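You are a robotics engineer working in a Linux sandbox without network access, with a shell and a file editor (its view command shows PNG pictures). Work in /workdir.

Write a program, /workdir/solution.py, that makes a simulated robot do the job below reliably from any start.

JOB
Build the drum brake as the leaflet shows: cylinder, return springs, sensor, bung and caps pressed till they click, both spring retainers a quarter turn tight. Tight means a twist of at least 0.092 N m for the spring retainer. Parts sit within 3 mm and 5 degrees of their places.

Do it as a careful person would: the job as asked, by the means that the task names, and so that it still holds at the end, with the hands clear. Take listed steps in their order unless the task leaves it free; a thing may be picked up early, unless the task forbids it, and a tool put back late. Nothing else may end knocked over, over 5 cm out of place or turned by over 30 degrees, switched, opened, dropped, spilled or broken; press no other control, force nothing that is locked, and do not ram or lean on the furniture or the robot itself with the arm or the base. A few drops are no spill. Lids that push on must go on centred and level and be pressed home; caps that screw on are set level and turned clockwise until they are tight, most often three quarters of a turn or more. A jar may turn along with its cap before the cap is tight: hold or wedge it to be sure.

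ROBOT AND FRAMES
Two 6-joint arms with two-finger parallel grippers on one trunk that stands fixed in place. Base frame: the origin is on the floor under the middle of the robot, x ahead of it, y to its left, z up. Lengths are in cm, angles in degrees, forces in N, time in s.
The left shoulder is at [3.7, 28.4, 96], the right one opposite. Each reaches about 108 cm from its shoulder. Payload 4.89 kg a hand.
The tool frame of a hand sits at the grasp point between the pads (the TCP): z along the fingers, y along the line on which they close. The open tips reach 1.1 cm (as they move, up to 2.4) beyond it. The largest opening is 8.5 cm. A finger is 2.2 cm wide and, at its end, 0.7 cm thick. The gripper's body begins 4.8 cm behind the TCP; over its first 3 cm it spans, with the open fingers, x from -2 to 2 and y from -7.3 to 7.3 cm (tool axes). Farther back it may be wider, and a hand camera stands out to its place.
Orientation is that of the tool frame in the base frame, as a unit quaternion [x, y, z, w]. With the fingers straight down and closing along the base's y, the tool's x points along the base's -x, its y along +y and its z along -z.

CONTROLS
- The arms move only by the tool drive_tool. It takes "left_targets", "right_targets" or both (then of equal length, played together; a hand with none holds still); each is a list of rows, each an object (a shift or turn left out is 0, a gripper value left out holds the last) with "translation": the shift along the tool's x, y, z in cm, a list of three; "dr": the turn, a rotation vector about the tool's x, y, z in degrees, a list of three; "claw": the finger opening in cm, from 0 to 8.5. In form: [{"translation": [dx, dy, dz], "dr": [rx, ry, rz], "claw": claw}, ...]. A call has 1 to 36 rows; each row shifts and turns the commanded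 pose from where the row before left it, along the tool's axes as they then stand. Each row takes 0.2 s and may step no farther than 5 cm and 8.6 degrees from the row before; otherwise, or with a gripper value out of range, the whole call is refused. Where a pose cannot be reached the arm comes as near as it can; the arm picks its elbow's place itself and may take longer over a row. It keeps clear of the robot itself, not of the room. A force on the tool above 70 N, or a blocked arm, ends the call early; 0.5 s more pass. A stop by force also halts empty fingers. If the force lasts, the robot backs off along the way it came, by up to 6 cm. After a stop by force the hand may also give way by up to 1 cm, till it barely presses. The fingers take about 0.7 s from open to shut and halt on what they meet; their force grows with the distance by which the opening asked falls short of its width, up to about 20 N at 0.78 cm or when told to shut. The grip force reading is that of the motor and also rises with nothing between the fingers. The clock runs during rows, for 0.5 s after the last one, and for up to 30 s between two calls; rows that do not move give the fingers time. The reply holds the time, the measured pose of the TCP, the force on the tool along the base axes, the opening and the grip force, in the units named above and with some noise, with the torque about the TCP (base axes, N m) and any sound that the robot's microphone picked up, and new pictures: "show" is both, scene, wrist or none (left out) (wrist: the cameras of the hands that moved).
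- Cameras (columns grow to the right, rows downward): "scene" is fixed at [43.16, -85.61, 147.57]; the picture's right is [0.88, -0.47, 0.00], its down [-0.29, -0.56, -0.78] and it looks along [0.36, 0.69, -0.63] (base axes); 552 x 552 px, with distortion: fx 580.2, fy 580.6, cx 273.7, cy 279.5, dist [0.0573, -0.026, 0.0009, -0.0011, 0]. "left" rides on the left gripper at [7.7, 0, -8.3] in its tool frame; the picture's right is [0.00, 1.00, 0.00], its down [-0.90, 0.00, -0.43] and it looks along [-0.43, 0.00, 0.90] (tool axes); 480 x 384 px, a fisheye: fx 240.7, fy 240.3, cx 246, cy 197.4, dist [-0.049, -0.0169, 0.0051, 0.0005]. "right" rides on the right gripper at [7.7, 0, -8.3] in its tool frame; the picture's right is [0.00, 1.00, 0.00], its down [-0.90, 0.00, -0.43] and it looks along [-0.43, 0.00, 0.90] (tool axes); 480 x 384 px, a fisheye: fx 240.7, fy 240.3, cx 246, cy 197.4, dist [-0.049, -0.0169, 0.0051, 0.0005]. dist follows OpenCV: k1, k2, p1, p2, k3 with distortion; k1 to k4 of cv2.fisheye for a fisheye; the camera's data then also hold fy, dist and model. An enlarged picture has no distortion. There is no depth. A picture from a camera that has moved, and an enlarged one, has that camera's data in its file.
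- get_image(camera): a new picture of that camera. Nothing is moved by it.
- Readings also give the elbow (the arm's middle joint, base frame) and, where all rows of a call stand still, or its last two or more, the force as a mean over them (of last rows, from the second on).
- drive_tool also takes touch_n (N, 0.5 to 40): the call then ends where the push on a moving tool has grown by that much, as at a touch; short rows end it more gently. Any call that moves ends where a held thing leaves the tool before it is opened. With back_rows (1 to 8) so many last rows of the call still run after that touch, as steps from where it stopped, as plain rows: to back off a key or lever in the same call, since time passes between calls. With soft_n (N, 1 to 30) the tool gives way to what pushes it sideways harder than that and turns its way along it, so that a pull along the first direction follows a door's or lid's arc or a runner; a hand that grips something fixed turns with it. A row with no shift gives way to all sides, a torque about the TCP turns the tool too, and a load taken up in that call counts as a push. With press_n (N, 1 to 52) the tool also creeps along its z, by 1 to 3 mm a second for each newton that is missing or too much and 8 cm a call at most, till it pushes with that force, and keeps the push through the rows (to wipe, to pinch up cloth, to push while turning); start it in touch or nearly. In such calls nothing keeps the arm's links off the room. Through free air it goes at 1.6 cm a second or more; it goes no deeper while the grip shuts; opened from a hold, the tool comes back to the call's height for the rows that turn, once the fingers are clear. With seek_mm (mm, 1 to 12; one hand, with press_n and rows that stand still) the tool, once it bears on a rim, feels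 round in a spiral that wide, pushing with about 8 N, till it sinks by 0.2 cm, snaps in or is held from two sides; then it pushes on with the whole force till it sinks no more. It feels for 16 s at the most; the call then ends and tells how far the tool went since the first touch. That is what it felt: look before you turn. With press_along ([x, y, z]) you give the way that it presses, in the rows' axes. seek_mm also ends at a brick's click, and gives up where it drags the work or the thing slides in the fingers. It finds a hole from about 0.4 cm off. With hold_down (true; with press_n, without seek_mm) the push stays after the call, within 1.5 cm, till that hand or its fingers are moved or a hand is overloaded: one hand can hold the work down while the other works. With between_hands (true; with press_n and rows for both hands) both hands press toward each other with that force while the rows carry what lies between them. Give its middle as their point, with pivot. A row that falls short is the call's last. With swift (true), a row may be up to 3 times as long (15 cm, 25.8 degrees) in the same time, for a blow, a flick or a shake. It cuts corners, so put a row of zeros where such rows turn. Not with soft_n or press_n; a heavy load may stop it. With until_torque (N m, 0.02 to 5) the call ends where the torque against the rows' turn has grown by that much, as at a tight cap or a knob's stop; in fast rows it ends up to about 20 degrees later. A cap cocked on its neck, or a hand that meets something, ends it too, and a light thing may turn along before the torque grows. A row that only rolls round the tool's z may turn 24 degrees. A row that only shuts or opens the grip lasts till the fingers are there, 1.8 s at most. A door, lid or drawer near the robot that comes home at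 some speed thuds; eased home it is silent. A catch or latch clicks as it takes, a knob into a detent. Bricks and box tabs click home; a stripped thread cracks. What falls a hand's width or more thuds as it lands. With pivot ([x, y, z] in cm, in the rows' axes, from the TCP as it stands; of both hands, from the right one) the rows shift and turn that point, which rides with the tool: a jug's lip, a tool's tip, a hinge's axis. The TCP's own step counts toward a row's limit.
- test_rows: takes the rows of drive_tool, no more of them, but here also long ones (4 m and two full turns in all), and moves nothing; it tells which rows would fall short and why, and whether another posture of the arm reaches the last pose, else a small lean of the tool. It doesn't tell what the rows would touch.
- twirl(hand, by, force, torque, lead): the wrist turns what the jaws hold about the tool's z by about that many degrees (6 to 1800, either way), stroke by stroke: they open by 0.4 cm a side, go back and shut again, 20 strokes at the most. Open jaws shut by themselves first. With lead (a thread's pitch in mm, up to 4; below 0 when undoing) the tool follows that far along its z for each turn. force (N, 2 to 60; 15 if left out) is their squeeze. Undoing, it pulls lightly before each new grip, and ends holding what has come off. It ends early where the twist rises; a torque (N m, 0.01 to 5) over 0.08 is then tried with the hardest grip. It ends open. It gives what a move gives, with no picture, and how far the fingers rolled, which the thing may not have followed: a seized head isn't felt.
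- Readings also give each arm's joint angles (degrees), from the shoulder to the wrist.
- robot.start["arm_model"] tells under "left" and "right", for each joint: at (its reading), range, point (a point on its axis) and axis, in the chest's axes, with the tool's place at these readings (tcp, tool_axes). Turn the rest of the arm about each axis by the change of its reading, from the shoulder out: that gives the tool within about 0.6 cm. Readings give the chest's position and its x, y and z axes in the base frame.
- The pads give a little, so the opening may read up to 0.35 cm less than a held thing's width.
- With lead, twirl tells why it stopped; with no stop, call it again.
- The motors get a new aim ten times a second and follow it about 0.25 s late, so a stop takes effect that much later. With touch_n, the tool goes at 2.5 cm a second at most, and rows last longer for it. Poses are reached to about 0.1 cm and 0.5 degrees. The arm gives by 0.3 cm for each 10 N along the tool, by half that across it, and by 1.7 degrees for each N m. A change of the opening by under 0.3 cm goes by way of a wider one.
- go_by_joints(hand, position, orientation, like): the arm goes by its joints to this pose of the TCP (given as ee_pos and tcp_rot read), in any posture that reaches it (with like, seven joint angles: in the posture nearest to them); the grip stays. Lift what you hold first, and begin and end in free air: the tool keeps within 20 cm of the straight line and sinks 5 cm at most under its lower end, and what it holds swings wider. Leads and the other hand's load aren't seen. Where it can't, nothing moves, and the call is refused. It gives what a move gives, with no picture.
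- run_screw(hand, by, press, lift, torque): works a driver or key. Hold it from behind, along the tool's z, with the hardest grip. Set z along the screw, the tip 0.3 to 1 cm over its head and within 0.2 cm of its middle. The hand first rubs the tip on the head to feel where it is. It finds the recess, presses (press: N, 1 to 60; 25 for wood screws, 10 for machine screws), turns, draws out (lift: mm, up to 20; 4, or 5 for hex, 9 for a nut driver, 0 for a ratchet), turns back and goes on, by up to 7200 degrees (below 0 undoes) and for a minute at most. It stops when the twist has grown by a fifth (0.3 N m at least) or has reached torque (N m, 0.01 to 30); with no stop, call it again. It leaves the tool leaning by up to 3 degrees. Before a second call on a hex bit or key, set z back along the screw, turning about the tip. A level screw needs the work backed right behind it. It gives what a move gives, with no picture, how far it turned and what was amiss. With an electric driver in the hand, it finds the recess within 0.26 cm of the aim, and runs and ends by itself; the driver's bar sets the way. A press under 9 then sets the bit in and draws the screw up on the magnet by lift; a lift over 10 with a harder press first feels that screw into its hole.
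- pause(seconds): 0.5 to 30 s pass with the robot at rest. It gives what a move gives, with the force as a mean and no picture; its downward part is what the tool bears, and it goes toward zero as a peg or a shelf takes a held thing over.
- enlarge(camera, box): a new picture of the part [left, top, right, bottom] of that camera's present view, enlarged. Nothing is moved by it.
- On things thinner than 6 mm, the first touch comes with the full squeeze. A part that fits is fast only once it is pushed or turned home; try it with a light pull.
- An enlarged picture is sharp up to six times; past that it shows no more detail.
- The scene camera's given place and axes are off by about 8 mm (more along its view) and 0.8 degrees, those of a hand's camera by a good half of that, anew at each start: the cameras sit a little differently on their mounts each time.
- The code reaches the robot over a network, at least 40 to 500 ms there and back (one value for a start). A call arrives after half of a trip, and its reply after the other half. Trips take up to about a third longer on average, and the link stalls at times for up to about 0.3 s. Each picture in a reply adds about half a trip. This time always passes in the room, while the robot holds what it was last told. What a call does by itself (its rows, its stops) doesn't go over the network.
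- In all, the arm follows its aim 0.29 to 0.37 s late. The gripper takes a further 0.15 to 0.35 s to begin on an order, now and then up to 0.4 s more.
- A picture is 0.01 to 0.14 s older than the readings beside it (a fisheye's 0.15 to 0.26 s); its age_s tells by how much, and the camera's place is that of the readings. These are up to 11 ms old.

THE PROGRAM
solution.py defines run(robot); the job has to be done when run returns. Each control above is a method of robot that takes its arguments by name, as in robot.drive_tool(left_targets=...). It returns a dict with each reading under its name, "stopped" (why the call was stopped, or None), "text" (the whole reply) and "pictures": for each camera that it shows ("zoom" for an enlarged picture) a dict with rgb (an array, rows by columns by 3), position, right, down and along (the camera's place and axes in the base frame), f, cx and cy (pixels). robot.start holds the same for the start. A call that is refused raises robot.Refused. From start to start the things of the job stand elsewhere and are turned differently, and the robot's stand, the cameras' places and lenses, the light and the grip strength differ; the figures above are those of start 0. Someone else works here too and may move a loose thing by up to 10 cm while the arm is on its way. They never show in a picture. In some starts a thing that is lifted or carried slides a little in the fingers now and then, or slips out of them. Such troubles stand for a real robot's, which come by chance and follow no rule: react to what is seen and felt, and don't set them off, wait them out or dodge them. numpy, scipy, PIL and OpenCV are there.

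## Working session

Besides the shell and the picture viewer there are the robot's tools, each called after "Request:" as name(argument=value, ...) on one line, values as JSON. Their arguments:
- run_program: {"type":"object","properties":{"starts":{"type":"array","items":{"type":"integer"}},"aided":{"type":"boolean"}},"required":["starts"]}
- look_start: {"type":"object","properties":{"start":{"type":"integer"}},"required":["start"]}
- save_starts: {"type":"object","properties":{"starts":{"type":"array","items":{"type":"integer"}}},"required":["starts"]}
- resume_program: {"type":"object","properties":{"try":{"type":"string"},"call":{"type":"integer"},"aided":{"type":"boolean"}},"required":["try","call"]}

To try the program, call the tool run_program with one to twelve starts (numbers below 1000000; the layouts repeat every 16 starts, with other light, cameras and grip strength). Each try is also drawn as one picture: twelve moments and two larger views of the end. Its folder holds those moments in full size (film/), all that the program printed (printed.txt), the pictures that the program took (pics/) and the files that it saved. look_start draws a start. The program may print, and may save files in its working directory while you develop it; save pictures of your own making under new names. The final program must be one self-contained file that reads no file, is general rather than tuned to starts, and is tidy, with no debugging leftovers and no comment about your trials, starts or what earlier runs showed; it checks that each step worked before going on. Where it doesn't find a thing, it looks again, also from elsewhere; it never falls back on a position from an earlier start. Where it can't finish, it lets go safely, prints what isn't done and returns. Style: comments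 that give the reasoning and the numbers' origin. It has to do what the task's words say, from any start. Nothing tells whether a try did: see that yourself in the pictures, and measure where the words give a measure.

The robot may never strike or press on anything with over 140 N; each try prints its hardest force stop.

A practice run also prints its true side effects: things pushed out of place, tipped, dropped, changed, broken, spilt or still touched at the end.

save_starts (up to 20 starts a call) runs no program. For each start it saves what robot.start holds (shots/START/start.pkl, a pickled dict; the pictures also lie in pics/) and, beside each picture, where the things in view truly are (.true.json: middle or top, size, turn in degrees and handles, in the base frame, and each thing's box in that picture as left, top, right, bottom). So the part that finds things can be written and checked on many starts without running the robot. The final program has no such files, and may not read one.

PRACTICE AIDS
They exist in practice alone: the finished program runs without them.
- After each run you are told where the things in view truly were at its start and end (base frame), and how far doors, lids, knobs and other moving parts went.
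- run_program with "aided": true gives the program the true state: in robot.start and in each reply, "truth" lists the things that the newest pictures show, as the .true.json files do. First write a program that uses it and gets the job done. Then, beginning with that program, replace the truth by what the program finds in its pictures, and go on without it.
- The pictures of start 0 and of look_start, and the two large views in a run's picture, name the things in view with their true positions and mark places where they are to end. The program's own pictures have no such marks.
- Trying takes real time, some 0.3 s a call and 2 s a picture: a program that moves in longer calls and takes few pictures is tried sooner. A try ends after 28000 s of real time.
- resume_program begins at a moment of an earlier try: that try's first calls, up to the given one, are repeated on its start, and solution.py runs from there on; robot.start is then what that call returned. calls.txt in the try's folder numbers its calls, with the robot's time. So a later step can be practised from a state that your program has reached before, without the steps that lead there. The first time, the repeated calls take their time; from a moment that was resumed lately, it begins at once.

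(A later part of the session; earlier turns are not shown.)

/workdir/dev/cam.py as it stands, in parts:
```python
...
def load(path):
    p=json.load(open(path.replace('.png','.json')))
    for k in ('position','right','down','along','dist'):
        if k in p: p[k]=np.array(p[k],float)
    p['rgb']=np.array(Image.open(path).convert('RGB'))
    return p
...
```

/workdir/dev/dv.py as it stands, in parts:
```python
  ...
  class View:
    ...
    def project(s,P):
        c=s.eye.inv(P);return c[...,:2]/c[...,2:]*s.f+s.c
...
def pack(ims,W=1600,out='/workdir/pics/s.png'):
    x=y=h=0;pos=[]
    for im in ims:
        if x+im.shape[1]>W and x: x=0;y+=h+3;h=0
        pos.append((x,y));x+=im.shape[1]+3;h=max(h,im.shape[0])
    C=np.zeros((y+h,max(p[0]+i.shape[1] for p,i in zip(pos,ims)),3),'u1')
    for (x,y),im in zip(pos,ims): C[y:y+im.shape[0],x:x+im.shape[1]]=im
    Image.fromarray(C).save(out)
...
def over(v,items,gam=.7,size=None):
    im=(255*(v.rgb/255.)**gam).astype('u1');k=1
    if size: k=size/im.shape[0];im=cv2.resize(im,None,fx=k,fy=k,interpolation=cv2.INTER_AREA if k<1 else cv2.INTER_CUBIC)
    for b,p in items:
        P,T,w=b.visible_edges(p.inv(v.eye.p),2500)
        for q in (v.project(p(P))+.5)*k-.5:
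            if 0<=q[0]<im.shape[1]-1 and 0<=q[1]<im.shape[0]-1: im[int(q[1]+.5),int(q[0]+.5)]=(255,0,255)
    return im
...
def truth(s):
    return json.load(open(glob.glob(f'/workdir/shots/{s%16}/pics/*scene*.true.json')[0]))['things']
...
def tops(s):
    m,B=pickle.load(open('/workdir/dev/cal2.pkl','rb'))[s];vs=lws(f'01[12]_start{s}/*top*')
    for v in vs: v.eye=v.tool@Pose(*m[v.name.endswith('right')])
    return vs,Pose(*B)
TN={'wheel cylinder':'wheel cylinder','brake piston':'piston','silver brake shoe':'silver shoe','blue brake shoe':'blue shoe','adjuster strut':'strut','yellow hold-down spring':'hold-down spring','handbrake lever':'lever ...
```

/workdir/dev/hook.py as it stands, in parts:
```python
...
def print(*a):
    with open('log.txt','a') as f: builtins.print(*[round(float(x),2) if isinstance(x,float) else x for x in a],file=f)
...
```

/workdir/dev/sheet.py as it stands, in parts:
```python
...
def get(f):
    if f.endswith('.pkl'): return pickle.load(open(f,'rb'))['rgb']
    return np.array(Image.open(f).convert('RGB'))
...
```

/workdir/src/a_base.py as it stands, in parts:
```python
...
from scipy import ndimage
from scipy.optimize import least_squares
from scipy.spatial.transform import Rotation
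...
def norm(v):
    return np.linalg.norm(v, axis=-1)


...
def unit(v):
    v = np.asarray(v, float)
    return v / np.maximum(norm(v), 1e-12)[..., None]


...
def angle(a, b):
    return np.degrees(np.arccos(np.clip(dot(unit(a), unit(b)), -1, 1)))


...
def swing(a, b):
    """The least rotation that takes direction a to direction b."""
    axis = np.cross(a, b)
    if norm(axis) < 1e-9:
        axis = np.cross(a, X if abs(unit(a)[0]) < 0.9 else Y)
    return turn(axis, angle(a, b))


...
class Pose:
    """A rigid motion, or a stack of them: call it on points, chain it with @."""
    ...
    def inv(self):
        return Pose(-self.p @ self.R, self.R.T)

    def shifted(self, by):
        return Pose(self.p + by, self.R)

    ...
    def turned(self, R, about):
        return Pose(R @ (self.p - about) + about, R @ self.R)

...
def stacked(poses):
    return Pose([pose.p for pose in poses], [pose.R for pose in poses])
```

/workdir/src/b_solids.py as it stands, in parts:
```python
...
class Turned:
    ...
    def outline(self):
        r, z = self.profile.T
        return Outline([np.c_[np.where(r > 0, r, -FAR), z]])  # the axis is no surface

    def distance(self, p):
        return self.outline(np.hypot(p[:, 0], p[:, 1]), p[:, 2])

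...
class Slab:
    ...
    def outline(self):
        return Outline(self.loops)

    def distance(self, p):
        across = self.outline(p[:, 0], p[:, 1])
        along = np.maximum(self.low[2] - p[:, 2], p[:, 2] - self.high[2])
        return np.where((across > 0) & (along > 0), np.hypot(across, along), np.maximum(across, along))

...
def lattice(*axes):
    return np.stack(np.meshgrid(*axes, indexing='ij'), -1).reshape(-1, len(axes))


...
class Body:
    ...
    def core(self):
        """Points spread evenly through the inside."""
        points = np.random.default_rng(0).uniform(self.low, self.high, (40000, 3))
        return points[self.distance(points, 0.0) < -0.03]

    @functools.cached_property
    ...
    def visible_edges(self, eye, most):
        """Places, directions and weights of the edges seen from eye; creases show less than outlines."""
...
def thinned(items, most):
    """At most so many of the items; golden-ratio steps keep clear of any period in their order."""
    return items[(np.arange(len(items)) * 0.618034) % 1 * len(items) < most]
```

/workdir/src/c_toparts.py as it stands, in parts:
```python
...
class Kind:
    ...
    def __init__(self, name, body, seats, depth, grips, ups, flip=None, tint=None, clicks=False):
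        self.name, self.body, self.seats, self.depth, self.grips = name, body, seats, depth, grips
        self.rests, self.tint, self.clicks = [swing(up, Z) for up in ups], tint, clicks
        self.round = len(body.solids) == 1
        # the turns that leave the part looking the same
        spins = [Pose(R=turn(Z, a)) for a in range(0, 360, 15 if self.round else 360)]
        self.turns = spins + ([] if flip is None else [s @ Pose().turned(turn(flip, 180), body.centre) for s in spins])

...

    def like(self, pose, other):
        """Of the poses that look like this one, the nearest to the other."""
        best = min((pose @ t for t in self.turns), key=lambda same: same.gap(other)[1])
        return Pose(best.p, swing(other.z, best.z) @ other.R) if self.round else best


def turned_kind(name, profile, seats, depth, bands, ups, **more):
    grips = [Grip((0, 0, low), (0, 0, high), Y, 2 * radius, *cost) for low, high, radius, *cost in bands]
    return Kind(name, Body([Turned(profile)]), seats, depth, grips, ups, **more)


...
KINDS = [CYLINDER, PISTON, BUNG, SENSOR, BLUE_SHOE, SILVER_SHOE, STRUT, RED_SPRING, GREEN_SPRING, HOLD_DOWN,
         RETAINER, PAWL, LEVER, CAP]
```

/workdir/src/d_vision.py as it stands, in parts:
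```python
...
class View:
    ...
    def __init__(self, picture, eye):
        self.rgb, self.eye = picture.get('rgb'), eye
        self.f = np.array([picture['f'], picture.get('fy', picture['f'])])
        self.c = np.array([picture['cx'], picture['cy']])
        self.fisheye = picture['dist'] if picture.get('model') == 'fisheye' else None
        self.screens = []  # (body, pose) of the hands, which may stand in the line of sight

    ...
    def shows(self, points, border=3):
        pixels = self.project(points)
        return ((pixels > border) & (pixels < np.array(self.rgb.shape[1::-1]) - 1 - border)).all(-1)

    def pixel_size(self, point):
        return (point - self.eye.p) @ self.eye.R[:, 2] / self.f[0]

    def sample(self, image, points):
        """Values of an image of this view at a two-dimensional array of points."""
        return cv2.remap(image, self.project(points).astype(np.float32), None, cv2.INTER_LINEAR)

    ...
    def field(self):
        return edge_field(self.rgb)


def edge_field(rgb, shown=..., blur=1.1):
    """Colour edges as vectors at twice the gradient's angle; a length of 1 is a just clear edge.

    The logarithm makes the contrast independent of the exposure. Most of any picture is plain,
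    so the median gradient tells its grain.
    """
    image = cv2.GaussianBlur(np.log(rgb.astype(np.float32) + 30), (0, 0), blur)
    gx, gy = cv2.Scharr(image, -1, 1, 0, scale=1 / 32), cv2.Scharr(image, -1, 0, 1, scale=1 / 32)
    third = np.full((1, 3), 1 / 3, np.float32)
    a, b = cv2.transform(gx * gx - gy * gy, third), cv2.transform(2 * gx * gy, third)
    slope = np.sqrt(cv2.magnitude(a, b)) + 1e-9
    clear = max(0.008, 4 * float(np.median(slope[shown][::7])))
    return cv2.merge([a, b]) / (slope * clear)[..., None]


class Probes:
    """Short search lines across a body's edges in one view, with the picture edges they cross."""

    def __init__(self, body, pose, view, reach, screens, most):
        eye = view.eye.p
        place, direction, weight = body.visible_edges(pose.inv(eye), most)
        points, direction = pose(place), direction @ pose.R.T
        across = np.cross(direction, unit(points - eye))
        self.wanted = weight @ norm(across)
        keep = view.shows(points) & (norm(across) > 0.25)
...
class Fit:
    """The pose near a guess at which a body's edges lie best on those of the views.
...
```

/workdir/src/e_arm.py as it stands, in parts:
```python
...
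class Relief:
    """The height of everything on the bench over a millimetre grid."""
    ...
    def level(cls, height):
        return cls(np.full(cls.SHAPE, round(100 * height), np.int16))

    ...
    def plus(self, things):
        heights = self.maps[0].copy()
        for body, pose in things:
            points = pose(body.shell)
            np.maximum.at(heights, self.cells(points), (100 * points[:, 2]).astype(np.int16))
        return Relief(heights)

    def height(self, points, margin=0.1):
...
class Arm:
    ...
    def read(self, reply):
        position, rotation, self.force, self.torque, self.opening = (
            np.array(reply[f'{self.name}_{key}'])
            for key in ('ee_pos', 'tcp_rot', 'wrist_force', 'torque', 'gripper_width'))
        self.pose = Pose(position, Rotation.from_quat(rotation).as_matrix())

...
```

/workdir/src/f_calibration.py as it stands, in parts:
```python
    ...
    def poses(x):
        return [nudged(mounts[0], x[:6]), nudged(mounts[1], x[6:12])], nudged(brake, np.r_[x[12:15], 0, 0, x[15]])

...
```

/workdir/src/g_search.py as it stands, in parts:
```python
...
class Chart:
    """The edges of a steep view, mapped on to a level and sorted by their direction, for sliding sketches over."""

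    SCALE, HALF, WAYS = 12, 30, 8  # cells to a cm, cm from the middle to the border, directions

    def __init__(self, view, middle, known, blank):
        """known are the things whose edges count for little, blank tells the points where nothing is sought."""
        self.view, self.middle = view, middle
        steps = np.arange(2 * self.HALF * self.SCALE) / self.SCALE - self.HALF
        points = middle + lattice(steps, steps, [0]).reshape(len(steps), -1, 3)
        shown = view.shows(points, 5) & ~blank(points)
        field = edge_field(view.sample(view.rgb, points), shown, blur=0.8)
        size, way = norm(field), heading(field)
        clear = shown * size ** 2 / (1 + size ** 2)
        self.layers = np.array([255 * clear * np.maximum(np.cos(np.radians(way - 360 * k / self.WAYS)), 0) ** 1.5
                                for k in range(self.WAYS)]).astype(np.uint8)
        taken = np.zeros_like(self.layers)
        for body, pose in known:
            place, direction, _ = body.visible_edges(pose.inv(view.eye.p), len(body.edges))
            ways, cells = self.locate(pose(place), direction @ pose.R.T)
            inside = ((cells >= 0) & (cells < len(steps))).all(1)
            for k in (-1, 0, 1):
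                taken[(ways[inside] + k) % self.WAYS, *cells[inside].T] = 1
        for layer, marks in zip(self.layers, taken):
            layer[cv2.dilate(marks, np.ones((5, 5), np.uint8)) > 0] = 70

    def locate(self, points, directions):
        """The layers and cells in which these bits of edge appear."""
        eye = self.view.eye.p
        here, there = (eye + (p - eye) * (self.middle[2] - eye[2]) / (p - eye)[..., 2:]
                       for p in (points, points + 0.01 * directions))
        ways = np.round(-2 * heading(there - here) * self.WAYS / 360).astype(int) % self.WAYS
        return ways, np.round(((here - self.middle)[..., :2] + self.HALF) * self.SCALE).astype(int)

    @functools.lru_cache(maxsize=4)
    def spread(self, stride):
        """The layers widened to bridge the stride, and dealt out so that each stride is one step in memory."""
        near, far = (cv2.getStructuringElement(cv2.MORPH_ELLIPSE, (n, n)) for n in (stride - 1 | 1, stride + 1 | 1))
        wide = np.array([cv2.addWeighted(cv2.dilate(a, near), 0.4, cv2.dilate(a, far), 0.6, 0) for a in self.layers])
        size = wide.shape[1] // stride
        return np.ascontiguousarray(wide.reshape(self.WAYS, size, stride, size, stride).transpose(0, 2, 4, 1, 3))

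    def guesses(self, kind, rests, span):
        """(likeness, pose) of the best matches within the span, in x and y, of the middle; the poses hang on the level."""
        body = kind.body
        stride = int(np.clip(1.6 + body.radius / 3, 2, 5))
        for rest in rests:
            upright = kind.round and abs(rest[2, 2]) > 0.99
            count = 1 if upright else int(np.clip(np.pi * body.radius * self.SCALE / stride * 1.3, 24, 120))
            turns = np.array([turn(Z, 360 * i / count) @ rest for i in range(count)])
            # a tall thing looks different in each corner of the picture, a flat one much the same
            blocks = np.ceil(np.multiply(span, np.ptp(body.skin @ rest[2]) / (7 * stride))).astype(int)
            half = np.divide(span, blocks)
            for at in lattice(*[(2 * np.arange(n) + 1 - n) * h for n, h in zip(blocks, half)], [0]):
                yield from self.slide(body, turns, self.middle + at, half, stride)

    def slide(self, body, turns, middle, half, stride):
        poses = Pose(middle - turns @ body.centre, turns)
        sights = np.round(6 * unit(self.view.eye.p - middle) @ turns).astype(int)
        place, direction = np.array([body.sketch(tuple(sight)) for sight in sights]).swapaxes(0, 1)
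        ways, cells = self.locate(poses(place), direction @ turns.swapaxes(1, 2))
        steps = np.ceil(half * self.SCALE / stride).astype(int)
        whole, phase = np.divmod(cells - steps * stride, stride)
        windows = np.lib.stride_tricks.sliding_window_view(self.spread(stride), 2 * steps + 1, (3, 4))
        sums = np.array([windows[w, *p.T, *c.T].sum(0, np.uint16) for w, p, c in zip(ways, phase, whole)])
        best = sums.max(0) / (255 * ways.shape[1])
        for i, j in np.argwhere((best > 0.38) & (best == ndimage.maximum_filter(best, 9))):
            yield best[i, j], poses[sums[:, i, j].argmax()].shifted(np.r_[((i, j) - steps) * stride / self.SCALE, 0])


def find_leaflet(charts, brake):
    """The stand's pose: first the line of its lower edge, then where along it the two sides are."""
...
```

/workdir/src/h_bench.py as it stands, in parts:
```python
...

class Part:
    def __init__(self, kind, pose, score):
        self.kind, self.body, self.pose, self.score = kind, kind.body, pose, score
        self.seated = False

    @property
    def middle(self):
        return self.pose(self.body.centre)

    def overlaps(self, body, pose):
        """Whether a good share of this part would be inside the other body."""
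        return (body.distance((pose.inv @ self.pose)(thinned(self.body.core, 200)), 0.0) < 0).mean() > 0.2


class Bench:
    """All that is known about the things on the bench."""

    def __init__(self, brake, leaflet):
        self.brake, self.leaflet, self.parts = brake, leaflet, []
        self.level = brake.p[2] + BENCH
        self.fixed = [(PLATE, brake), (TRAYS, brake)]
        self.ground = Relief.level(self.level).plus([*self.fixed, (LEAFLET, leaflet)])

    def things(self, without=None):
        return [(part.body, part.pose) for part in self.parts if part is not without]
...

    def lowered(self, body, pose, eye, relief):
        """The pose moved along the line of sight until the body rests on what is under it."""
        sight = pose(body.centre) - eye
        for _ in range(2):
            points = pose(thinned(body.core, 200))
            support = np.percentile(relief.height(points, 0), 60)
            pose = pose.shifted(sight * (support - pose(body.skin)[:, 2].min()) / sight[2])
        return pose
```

```bash
cd /workdir && python - <<'E'
t=open('src/g_search.py').read()
a=t.index("    SCALE, HALF, WAYS");b=t.index("        size, way = norm(field)")
t=t[:a]+'''    SCALE, WAYS = 12, 8  # cells to a cm, directions

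    def __init__(self, view, middle, half, known=(), blank=None):
        """known are the things whose edges count for little, blank tells the points where nothing is sought."""
        self.view, self.middle, self.half = view, middle, 5 * int(half / 5 + 1)  # so that every stride fits
        self.spreads = {}
        steps = np.arange(2 * self.half * self.SCALE) / self.SCALE - self.half
        points = middle + lattice(steps, steps, [0]).reshape(len(steps), -1, 3)
        pixels = 1 / (self.SCALE * view.pixel_size(middle))
        shown = view.shows(points, 3 + 2 * pixels)
        field = edge_field(view.sample(cv2.GaussianBlur(view.rgb, (0, 0), 0.35 * pixels), points), shown, blur=0.8)
        if blank:
            shown &= ~blank(points, view.eye.p)
'''+t[b:]
t=t.replace("self.HALF","self.half")
a=t.index("    @functools.lru_cache(maxsize=4)");b=t.index("    def guesses")
t=t[:a]+'''    def spread(self, stride):
        """The layers widened to bridge the stride, and dealt out so that each stride is one step in memory."""
        if stride not in self.spreads:
            near, far = (cv2.getStructuringElement(cv2.MORPH_ELLIPSE, (n, n)) for n in (stride - 1 | 1, stride + 1 | 1))
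            wide = np.array([cv2.addWeighted(cv2.dilate(a, near), 0.4, cv2.dilate(a, far), 0.6, 0) for a in self.layers])
            size = wide.shape[1] // stride
            self.spreads[stride] = wide.reshape(self.WAYS, size, stride, size, stride).transpose(0, 2, 4, 1, 3).copy()
        return self.spreads[stride]

'''+t[b:]
t=t.replace("def guesses(self, kind, rests, span)","def guesses(self, kind, span)").replace("for rest in rests:","for rest in kind.rests:").replace("best > 0.38","best > 0.45")
open('src/g_search.py','w').write(t)
t=open('src/d_vision.py').read()
t=t.replace('''        self.screens = []  #''','''        self.cast = np.array([0.05, 0.23])  # the bench's beige as this camera shows it
        self.screens = []  #''')
t=t.replace('''        return edge_field(self.rgb)

''','''        return edge_field(self.rgb)

    @functools.cached_property
    def tints(self):
        """For each pixel, the place of its colour in TINTS. The bounds lie halfway between the parts' colours."""
        colour = chroma(cv2.GaussianBlur(self.rgb, (0, 0), 0.8)) - self.cast
        red, yellow = colour[..., 0], colour[..., 1]
        return np.select([red - yellow > 0.5, red > 0.33, (red < -0.3) & (yellow > 0), red + yellow < -0.38, yellow > 0.29],
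                         [1, 2, 3, 4, 5]).astype(np.uint8)

    def tint_match(self, kind, pose):
        """From 0 to 1, how well the colours within the outline suit this kind; for a stack of poses too."""
        pixels = self.project(pose(thinned(kind.body.core, 60))).round().astype(int)
        seen = self.tints[np.clip(pixels[..., 1], 0, len(self.tints) - 1), np.clip(pixels[..., 0], 0, len(self.tints) - 1)]
        own = seen == TINTS.index(kind.tint)
        foreign = ~own & (seen > 0) & (seen < 5)  # bare steel mirrors the yellow wall
        return np.minimum(own.mean(-1) / (0.2 if kind.round and kind.tint else 0.6), 1) * (1 - foreign.mean(-1))


TINTS = [None, 'red', 'orange', 'green', 'blue', 'yellow']


def chroma(rgb):
    """Red over green and green over blue, as logarithms."""
    return -np.diff(np.log(rgb + np.float32(10)))

''')
open('src/d_vision.py','w').write(t)
t=open('src/b_solids.py').read()
t=t.replace("        return points[self.distance(points, 0.0) < -0.03]\n","        return points[self.distance(points, 0.0) < -0.03][:4000]\n")
open('src/b_solids.py','w').write(t)
for f in('d_vision','h_bench'):
    t=open(f'src/{f}.py').read();import re
    t=re.sub(r'thinned\(([a-z.]+core), (\d+)\)',r'\1[:\2]',t);open(f'src/{f}.py','w').write(t)
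t=open('src/h_bench.py').read()
a=t.index("    def overlaps");b=t.index("\n\nclass Bench")
t=t[:a]+'''    def covers(self, body, pose, eye):
        """Whether, seen from the eye, most of that body lies within this part's outline."""
        if norm(pose(body.centre) - self.middle) > self.body.radius + 3:
            return False
        points, eye = (self.pose.inv @ pose)(body.core[:40]), self.pose.inv(eye)
        rays = points[:, None] + np.arange(-3, 3, 0.2)[:, None] * unit(eye - points)[:, None]
        return (self.body.distance(rays, 0.2).min(1) < 0.1).mean() > 0.5
'''+t[b:]
t+='''
    def judged(self, kind, pose, views, others, reaches=(0.5, 0.25)):
        """The part fitted to the views, scored by its edges, its colour, and by whether it neither floats nor sinks in."""
        body = kind.body
        things = self.fixed + [(part.body, part.pose) for part in others
                               if norm(part.middle - pose(body.centre)) < part.body.radius + body.radius + 5]
        fit = Fit(body, pose, views, reaches, things, (pose, np.eye(3), np.array([1, 1, 0.5, 12, 12, 30])),
                  most=int(90 + 20 * body.radius))
        points = fit.pose(thinned(body.skin, 500))
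        gap = min(points[:, 2].min() - self.level, *(other.distance(at.inv(points)).min() for other, at in things))
        tint = max(view.tint_match(kind, fit.pose) for view in views)
        score = ((0.7 * fit.score + 0.3 * fit.weakest) * (0.6 + 0.4 * tint) * min(1, 0.5 + fit.seen)
                 - 0.3 * max(abs(gap) - 0.15, 0))
        return Part(kind, fit.pose, score)

    def identify(self, kinds, views, middles, span, known, tries=8):
        """The parts of these kinds that the views show within the span of their middles, besides the known ones."""
        guesses = {kind: [] for kind in kinds}
        half = max(span) + 1.3 * max(kind.body.radius for kind in kinds) + 1
        for view, middle in zip(views, middles):
            chart = Chart(view, middle, half, self.fixed + [(part.body, part.pose) for part in known], self.off_limits)
            for kind in kinds:
                matches = list(chart.guesses(kind, span))
                if matches:
                    tint = view.tint_match(kind, stacked([pose for _, pose in matches]))
                    guesses[kind] += [(score * (0.6 + 0.4 * t), pose, view) for (score, pose), t in zip(matches, tint)]
        # A small shape fits a bit of any large one, so the large ones claim their places first.
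        relief, found = self.ground.plus([(part.body, part.pose) for part in known if part.seated]), []
        for _, group in itertools.groupby(sorted(kinds, key=size_class, reverse=True), size_class):
            rivals = []
            for kind in group:
                tried = []
                for _, pose, view in sorted(guesses[kind], key=lambda guess: -guess[0]):
                    if len(tried) == tries * len(kind.seats):
                        break
                    if any(part.covers(kind.body, pose, view.eye.p) for part in found):
                        continue
                    pose = self.lowered(kind.body, pose, view.eye.p, relief)
                    if not any(kind.alike(pose, other, 0.7, 25) for other in tried):
                        tried.append(pose)
                        middle = pose(kind.body.centre)
                        near = sorted((v for v in views if v is view or v.shows(middle, 15)), key=lambda v: norm(v.eye.p - middle))
                        rivals.append((self.judged(kind, pose, near[:3], known + found), view))
            for part, view in sorted(rivals, key=lambda rival: -rival[0].merit):
                if part.score > LIKELY and not any(other.covers(part.body, part.pose, view.eye.p)
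                                                   or part.covers(other.body, other.pose, view.eye.p) for other in found):
                    found.append(part)
        return found


def size_class(kind):
    return np.searchsorted([1.8, 3, 9], kind.body.radius)
'''
t=t.replace("class Part:","LIKELY = 0.5  # true parts score 0.6 to 0.9\n\n\nclass Part:")
t=t.replace('''    def covers(''','''    @property
    def merit(self):
        """Of two shapes that fit alike, the one with more edges explains more."""
        return (self.score - 0.35) * len(self.body.edges) ** 0.15

    def covers(''')
open('src/h_bench.py','w').write(t)
t=open('src/c_toparts.py').read()
t=t.replace('''

def turned_kind''','''
    def offset(self, pose, other):
        """How far a part's middle is from where the other pose has it, and by how much it is turned."""
        return norm(pose(self.body.centre) - other(self.body.centre)), self.like(pose, other).gap(other)[1]

    def alike(self, pose, other, length, degrees):
        return norm(pose(self.body.centre) - other(self.body.centre)) < length and self.offset(pose, other)[1] < degrees


def turned_kind''',1)
open('src/c_toparts.py','w').write(t)
E
cat > dev/t_det.py <<'E'
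from dv import *
for s in map(int,sys.argv[1:]):
    vs,B=tops(s);t0=time.time()
    for h in(vs[:6],vs[6:]):
        c=np.median(np.vstack([chroma(v.rgb[::9,::9]).reshape(-1,2) for v in h]),0)
        for v in h: v.cast=c
    mids=[B([-y*sd,x,BENCH+1.3]) for sd in(1,-1) for x,y in ((-9,13),(19,13),(19,32),(19,51),(-9,51),(-9,32))]
    leaf=find_leaflet([Chart(vs[i],mids[i],24) for i in (1,2,7,8)],B)
    bench=Bench(B,leaf);found=bench.identify(KINDS,vs,mids,(14.5,13),[]);print(s,c,round(time.time()-t0,1),end=': ')
    for k in KINDS:
        print(k.name[:6],end=' ')
        for p in found:
            if p.kind is k:
                e=min([norm(p.middle-t['centre']) for t in truth(s) if TN.get(t['name'],t['name'])==k.name] or [-1])
                print(f"{'*' if 0<=e<.7 else '~' if 0<=e<2 else '?' if e<0 else 'X'}{p.score*100:.0f}",end=' ')
    print();pickle.dump([(KINDS.index(p.kind),p.pose.p,p.pose.R,p.score) for p in found]+[(leaf.p,leaf.R)],open(f'/workdir/dev/det{s}.pkl','wb'))
E
cd dev; (python t_det.py 16 17 19 21 > /tmp/o1 & python t_det.py 23 28 29 30 > /tmp/o2; wait); cat /tmp/o1 /tmp/o2
```

```text
16 [0.061 0.221] 20.4: wheel  *52 piston *56 bung sensor ?66 blue s *54 silver *67 strut red re *52 green  *68 hold-d *72 spring *70 *57 pawl *79 lever *78 pivot  *77 *73 
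17 [0.013 0.147] 17.3: wheel  *57 piston *75 X72 *66 bung ?71 sensor ?68 blue s *65 silver *72 strut *80 red re ~75 green  *66 hold-d *75 spring X79 *52 pawl lever *80 X72 pivot  X96 *83 *82 X51 
19 [0.037 0.206] 16.0: wheel  *54 piston bung sensor ?67 blue s *58 silver *69 strut *68 red re *69 green  ~67 hold-d *81 *71 spring *76 pawl *80 lever *74 X61 pivot  *78 *77 X53 
21 [0.06 0.23] 16.7: wheel  *62 piston *72 *55 X55 bung sensor ?64 blue s *68 silver *74 strut red re green  *57 hold-d spring *79 *76 pawl X74 lever *73 pivot  X96 *72 *70 X63 
23 [0.061 0.259] 19.9: wheel  piston *68 *67 bung ?56 sensor ?67 blue s silver *75 strut *68 red re *76 green  hold-d *56 spring X90 X76 *71 *63 X57 X52 pawl *68 lever X65 X61 *58 pivot  X92 *78 *66 
28 [0.051 0.225] 18.2: wheel  *52 piston *63 *62 bung ?70 sensor ?79 blue s *66 silver *68 strut *72 red re *81 green  *74 hold-d *71 *69 spring *76 X75 *69 pawl *75 lever *84 pivot  *77 *75 
29 [0.061 0.194] 16.8: wheel  *54 piston *68 *62 X59 bung ?64 sensor ?66 blue s *60 silver *76 strut *79 red re *82 green  ~71 hold-d *79 spring *78 X70 pawl *76 lever *85 X73 X54 pivot  *80 *74 
30 [0.108 0.253] 16.0: wheel  *53 piston *63 *63 bung ?87 sensor ?69 blue s *52 silver *83 strut *76 red re *69 green  ~61 hold-d *76 spring *74 X58 pawl lever X64 *64 X55 pivot  *75 X75 *68 
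```

```bash
cd /workdir/dev && cat >> dv.py <<'E'
def crop(v,items,c,r,size=200,gam=.7):
    uv=v.project(c);h=r/v.pixel_size(c);k=size/(2*h)
    w=View(dict(f=v.f[0]*k,cx=(v.c[0]-uv[0])*k+size/2,cy=(v.c[1]-uv[1])*k+size/2),v.eye)
    w.rgb=cv2.warpAffine(v.rgb,np.array([[k,0,size/2-uv[0]*k],[0,k,size/2-uv[1]*k]]),(size,size),flags=cv2.INTER_CUBIC)
    return over(w,items,gam)
def label(im,t):
    im=np.ascontiguousarray(im);cv2.putText(im,t,(2,11),0,.4,(255,255,255),3);cv2.putText(im,t,(2,11),0,.4,(200,0,0));return im
def scene(s):
    vs,B=tops(s)
    for h in(vs[:6],vs[6:]):
        c=np.median(np.vstack([chroma(v.rgb[::9,::9]).reshape(-1,2) for v in h]),0)
        for v in h: v.cast=c
    mids=[B([-y*sd,x,BENCH+1.3]) for sd in(1,-1) for x,y in ((-9,13),(19,13),(19,32),(19,51),(-9,51),(-9,32))]
    d=pickle.load(open(f'/workdir/dev/det{s}.pkl','rb'));b=Bench(B,Pose(*d[-1]));b.parts=[Part(KINDS[k],Pose(p,R),sc) for k,p,R,sc in d[:-1]]
    return vs,mids,b
E
cat > t_show.py <<'E'
from dv import *
ims=[]
for s in map(int,sys.argv[1:]):
    vs,mids,b=scene(s);nv=lambda c:min(vs,key=lambda v:norm(v.eye.p-c))
    for p in b.parts:
        e=min([norm(p.middle-t['centre']) for t in truth(s) if TN.get(t['name'],t['name'])==p.kind.name] or [-1])
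        if e>.7: ims.append(label(crop(nv(p.middle),[(p.body,p.pose)],p.middle,p.body.radius+1.2,150),f'{s} X {p.kind.name[:7]} {p.score:.2f}'))
    for t in truth(s):
        n=TN.get(t['name'],t['name']);c=np.array(t['centre'])
        if not any(p.kind.name==n and norm(p.middle-c)<2 for p in b.parts): ims.append(label(crop(nv(c),[],c,max(t['size'])/2+1.5,150),f'{s} miss {n[:8]}'))
pack(ims,1700)
E
python t_show.py 16 17 19 21 23 28 29 30
```

```text
(no output)
```

View /workdir/pics/s.png

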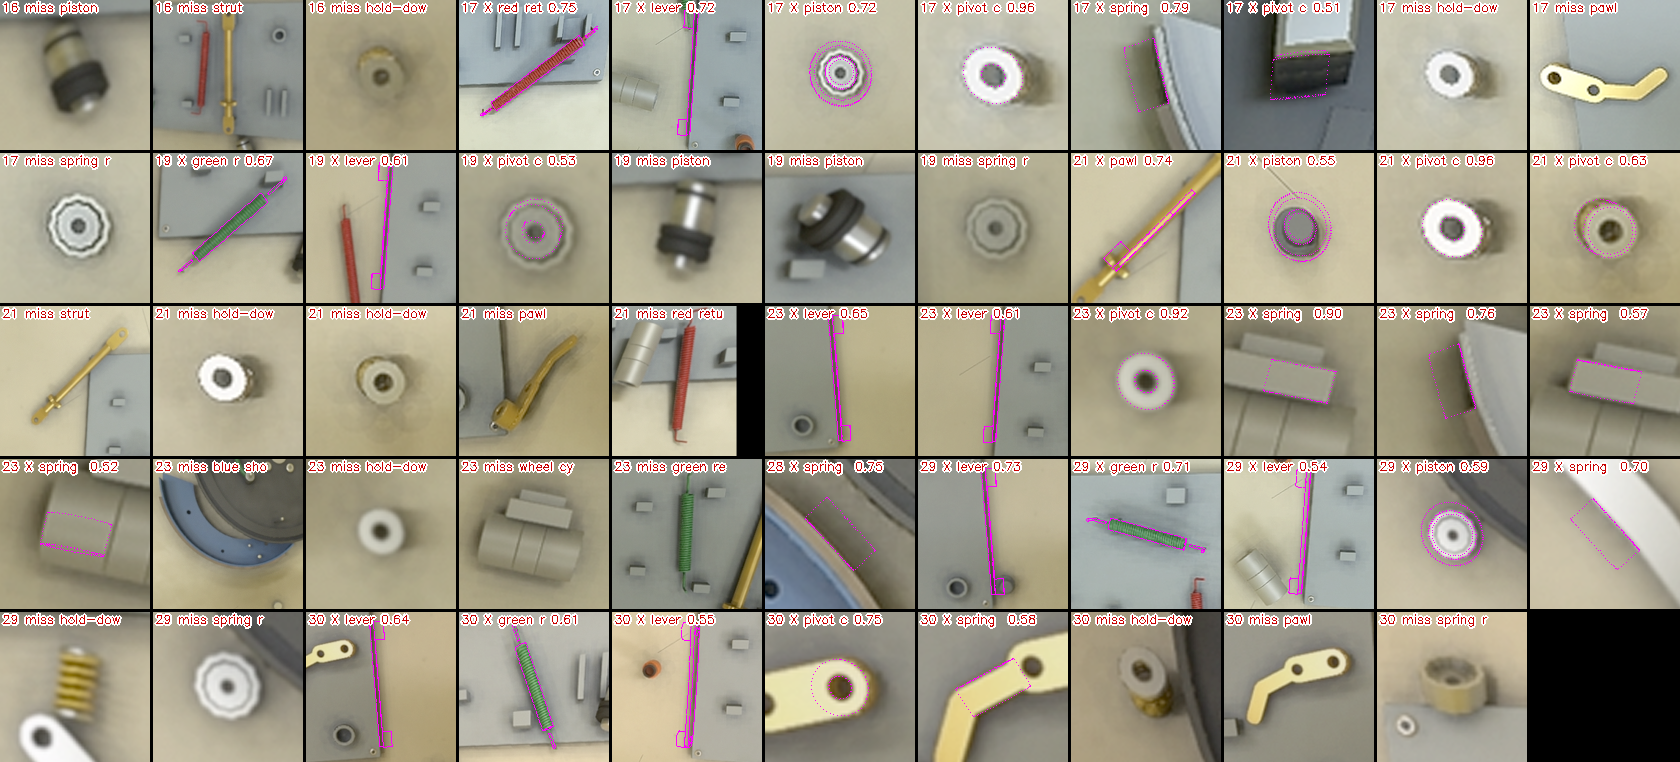

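```bash
cd /workdir && sed -i 's/import least_squares$/import least_squares, linprog/' src/a_base.py && python - <<'E'
t=open('src/d_vision.py').read()
a=t.index("        colour = chroma(cv2");b=t.index("    def tint_match")
t=t[:a]+'''        rgb = cv2.GaussianBlur(self.rgb, (0, 0), 0.8)
        red, yellow = np.moveaxis(chroma(rgb) - self.cast, -1, 0)
        glaring = rgb[..., 0] > 235
        return np.select([red - yellow > 0.5, red > 0.33, (red < -0.3) & (yellow > 0), red + yellow < -0.38,
                          yellow > 0.29 - 0.25 * glaring, rgb.max(2) < 0.42 * np.percentile(rgb[::9, ::9], 80)],
                         range(1, len(TINTS))).astype(np.uint8)

'''+t[b:]
t=t.replace("        own = seen == TINTS.index(kind.tint)\n        foreign = ~own & (seen > 0) & (seen < 5)  # bare steel mirrors the yellow wall\n","        plain = (seen == 0) | (seen >= TINTS.index('yellow'))  # bare steel mirrors a yellow wall or a dark hand\n        own = seen == TINTS.index(kind.tint) if kind.tint else plain\n")
t=t.replace("(1 - foreign.mean(-1))","(own | plain).mean(-1)").replace("'blue', 'yellow']","'blue', 'yellow', 'black']")
t=t.replace('''

TINTS = [''','''
    def explained(self, kind, pose):
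        """The share of the picture's edges within a part's outline that its shape, or its coil, accounts for."""
        body = kind.body
        pixel = self.pixel_size(pose(body.centre))
        inside, edges = (self.project(pose(p)).round().astype(int)
                         for p in (body.core, body.visible_edges(pose.inv(self.eye.p), 1000)[0]))
        low, high = np.clip([edges.min(0), edges.max(0) + 1], 0, len(self.rgb))
        if (high - low).min() < 5:
            return 1.0

        def within(pixels, length):
            blank = np.ones((high - low)[::-1], np.uint8)
            blank[tuple((pixels[((pixels >= low) & (pixels < high)).all(1)] - low).T[::-1])] = 0
            return cv2.distanceTransform(blank, cv2.DIST_L2, 3) < length

        window = np.s_[low[1]:high[1], low[0]:high[0]]
        strength = np.clip(norm(self.field[window]) - 1.5, 0, 4) * within(inside, 0.1 / pixel)
        known = within(edges, max(0.09 / pixel, 1.6))
        if kind.tint:
            known |= within(np.argwhere(self.tints[window].T == TINTS.index(kind.tint)) + low, max(0.09 / pixel, 1.6))
        faint = 1.5 / pixel
        return (strength[known].sum() + faint) / (strength.sum() + faint)


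TINTS = [''')
open('src/d_vision.py','w').write(t)

t=open('src/g_search.py').read()
t=t.replace("yield from self.slide(body, turns, self.middle + at, half, stride)","""for likeness, pose in self.slide(body, turns, self.middle + at, half, stride):
                    yield likeness - kind.oddness(pose), pose""")
open('src/g_search.py','w').write(t)
t=open('src/c_toparts.py').read()
t=t.replace('''    def like(''','''    def oddness(self, pose):
        """What is taken off a score where the part would not lie the usual way up. Round bars lie anyhow."""
        return 0.1 * (not self.bar and min(angle(t.R @ self.rests[0][2], pose.R[2]) for t in self.turns[::2]) > 35)

    def like(''')
t=t.replace("        self.round = len(body.solids) == 1\n","        self.round = len(body.solids) == 1\n        self.bar = body.high[0] > 5 * body.high[1]\n")
open('src/c_toparts.py','w').write(t)

t=open('src/h_bench.py').read()
a=t.index("    def lowered");b=t.index("    def judged")
t=t[:a]+'''    def lowered(self, kind, pose, eye, relief):
        """The pose moved along the line of sight until the part lies level on what is under it; and leaning, if it may."""
        body = kind.body
        sight = pose(body.centre) - eye
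        if (norm((pose(body.core[:100]) - self.brake.p)[:, :2]) < PLATE_RADIUS).mean() < 0.85:
            relief = self.floor  # it may reach in under the plate
        for _ in range(2):
            support = np.median(relief.height(pose(body.core[:200]), 0))
            pose = pose.shifted(sight * (support - pose(body.skin)[:, 2].min()) / sight[2])
        points, balance = pose(body.core[:400]), pose(kind.balance)
        if body.radius < 3 or np.ptp(relief.height(points, 0)) < 0.3:
            return [pose]
        # the lowest that its weight can get, by a lift and two small tilts, with no point under the ground
        lift, *slope = linprog(X, -np.c_[np.ones(len(points)), (points - balance)[:, :2]], points[:, 2] - relief.height(points, 0),
                               bounds=[(None, None), (-0.4, 0.4), (-0.4, 0.4)]).x
        if kind.bar:
            slope = pose.R[:2, 0] * (pose.R[:2, 0] @ slope)
        return [pose, pose.turned(swing(Z, Z - np.r_[slope, 0]), balance).shifted(sight * lift / sight[2])]

'''+t[b:]
t=t.replace("        self.ground = Relief.level(self.level).plus([*self.fixed, (LEAFLET, leaflet)])","        self.floor = Relief.level(self.level).plus([(TRAYS, brake), (LEAFLET, leaflet)])\n        self.ground = self.floor.plus([(PLATE, brake)])")
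t=t.replace('''                    pose = self.lowered(kind.body, pose, view.eye.p, relief)
                    if not any(kind.alike(pose, other, 0.7, 25) for other in tried):
                        tried.append(pose)
                        middle = pose(kind.body.centre)
''','''                    poses = self.lowered(kind, pose, view.eye.p, relief)
                    if not any(kind.alike(poses[0], other, 0.7, 25) for other in tried):
                        tried.append(poses[0])
                        middle = poses[0](kind.body.centre)
''').replace("rivals.append((self.judged(kind, pose, near[:3], known + found), view))","rivals += [(self.judged(kind, pose, near[:3], known + found, likeness + 0.05), view) for pose in poses]").replace("for _, pose, view in sorted(guesses","for likeness, pose, view in sorted(guesses")
t=t.replace("views, others, reaches=(0.5, 0.25))","views, others, cap=1.0, reaches=(0.6, 0.3, 0.15))")
t=t.replace("        return Part(kind, fit.pose, score)","""        if score > 0.3 and body.radius < 3:
            score *= 0.4 + 0.6 * np.mean([view.explained(kind, fit.pose) for view in views])
        return Part(kind, fit.pose, min(score - kind.oddness(fit.pose), cap))""")
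t=t.replace("LIKELY = 0.5","LIKELY = 0.42")
open('src/h_bench.py','w').write(t)
E
cd dev; (python t_det.py 16 17 19 21 > /tmp/o1 & python t_det.py 23 28 29 30 > /tmp/o2; wait); cat /tmp/o1 /tmp/o2;python t_show.py 16 17 19 21 23 28 29 30
```

```text
16 [0.061 0.221] 22.1: wheel  piston bung sensor ?56 blue s *55 silver *65 strut *62 red re *56 green  *68 hold-d *64 spring *51 pawl *78 lever *78 pivot  *75 *67 X45 
17 [0.013 0.147] 18.2: wheel  *60 piston *65 *60 X50 bung ?66 sensor ?65 blue s *65 silver *75 strut *80 red re *76 green  *67 hold-d *68 spring X49 pawl lever *80 X66 pivot  *82 *78 X77 
19 [0.037 0.206] 18.7: wheel  *57 piston *46 *44 bung ?59 ?53 sensor ?66 blue s *58 silver *69 strut *65 red re *68 green  ~67 hold-d *65 *65 spring pawl *79 lever *74 pivot  *77 *71 
21 [0.06 0.23] 17.0: wheel  *63 piston *60 *44 bung ?73 sensor ?53 blue s *68 silver *72 strut *70 red re *76 green  *59 hold-d *58 spring *61 pawl lever *64 pivot  *79 X79 *66 X58 X52 
23 [0.061 0.259] 21.2: wheel  piston *62 *62 bung ?51 sensor ?65 blue s *47 silver *73 strut *58 red re *78 green  *57 hold-d *63 spring X54 *49 pawl *66 lever *58 pivot  X78 *76 *63 X58 X52 
28 [0.051 0.225] 19.7: wheel  *55 piston *55 *53 bung ?65 sensor ?68 blue s *73 silver *68 strut *73 red re *78 green  *76 hold-d *62 *53 spring *59 X56 pawl *73 lever *83 pivot  *71 *60 X54 
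29 [0.061 0.194] 19.9: wheel  *54 piston *59 *52 bung ?73 ?59 sensor ?63 blue s *60 silver *75 strut *82 red re *83 green  ~70 hold-d *54 spring *60 X52 pawl *75 lever *81 pivot  *79 *72 
30 [0.108 0.253] 17.4: wheel  *54 X44 piston *53 *51 bung ?77 sensor ?66 blue s *58 silver *85 strut *75 red re *70 green  *63 hold-d *69 *45 spring *56 X43 pawl lever *60 pivot  *79 *77 
```

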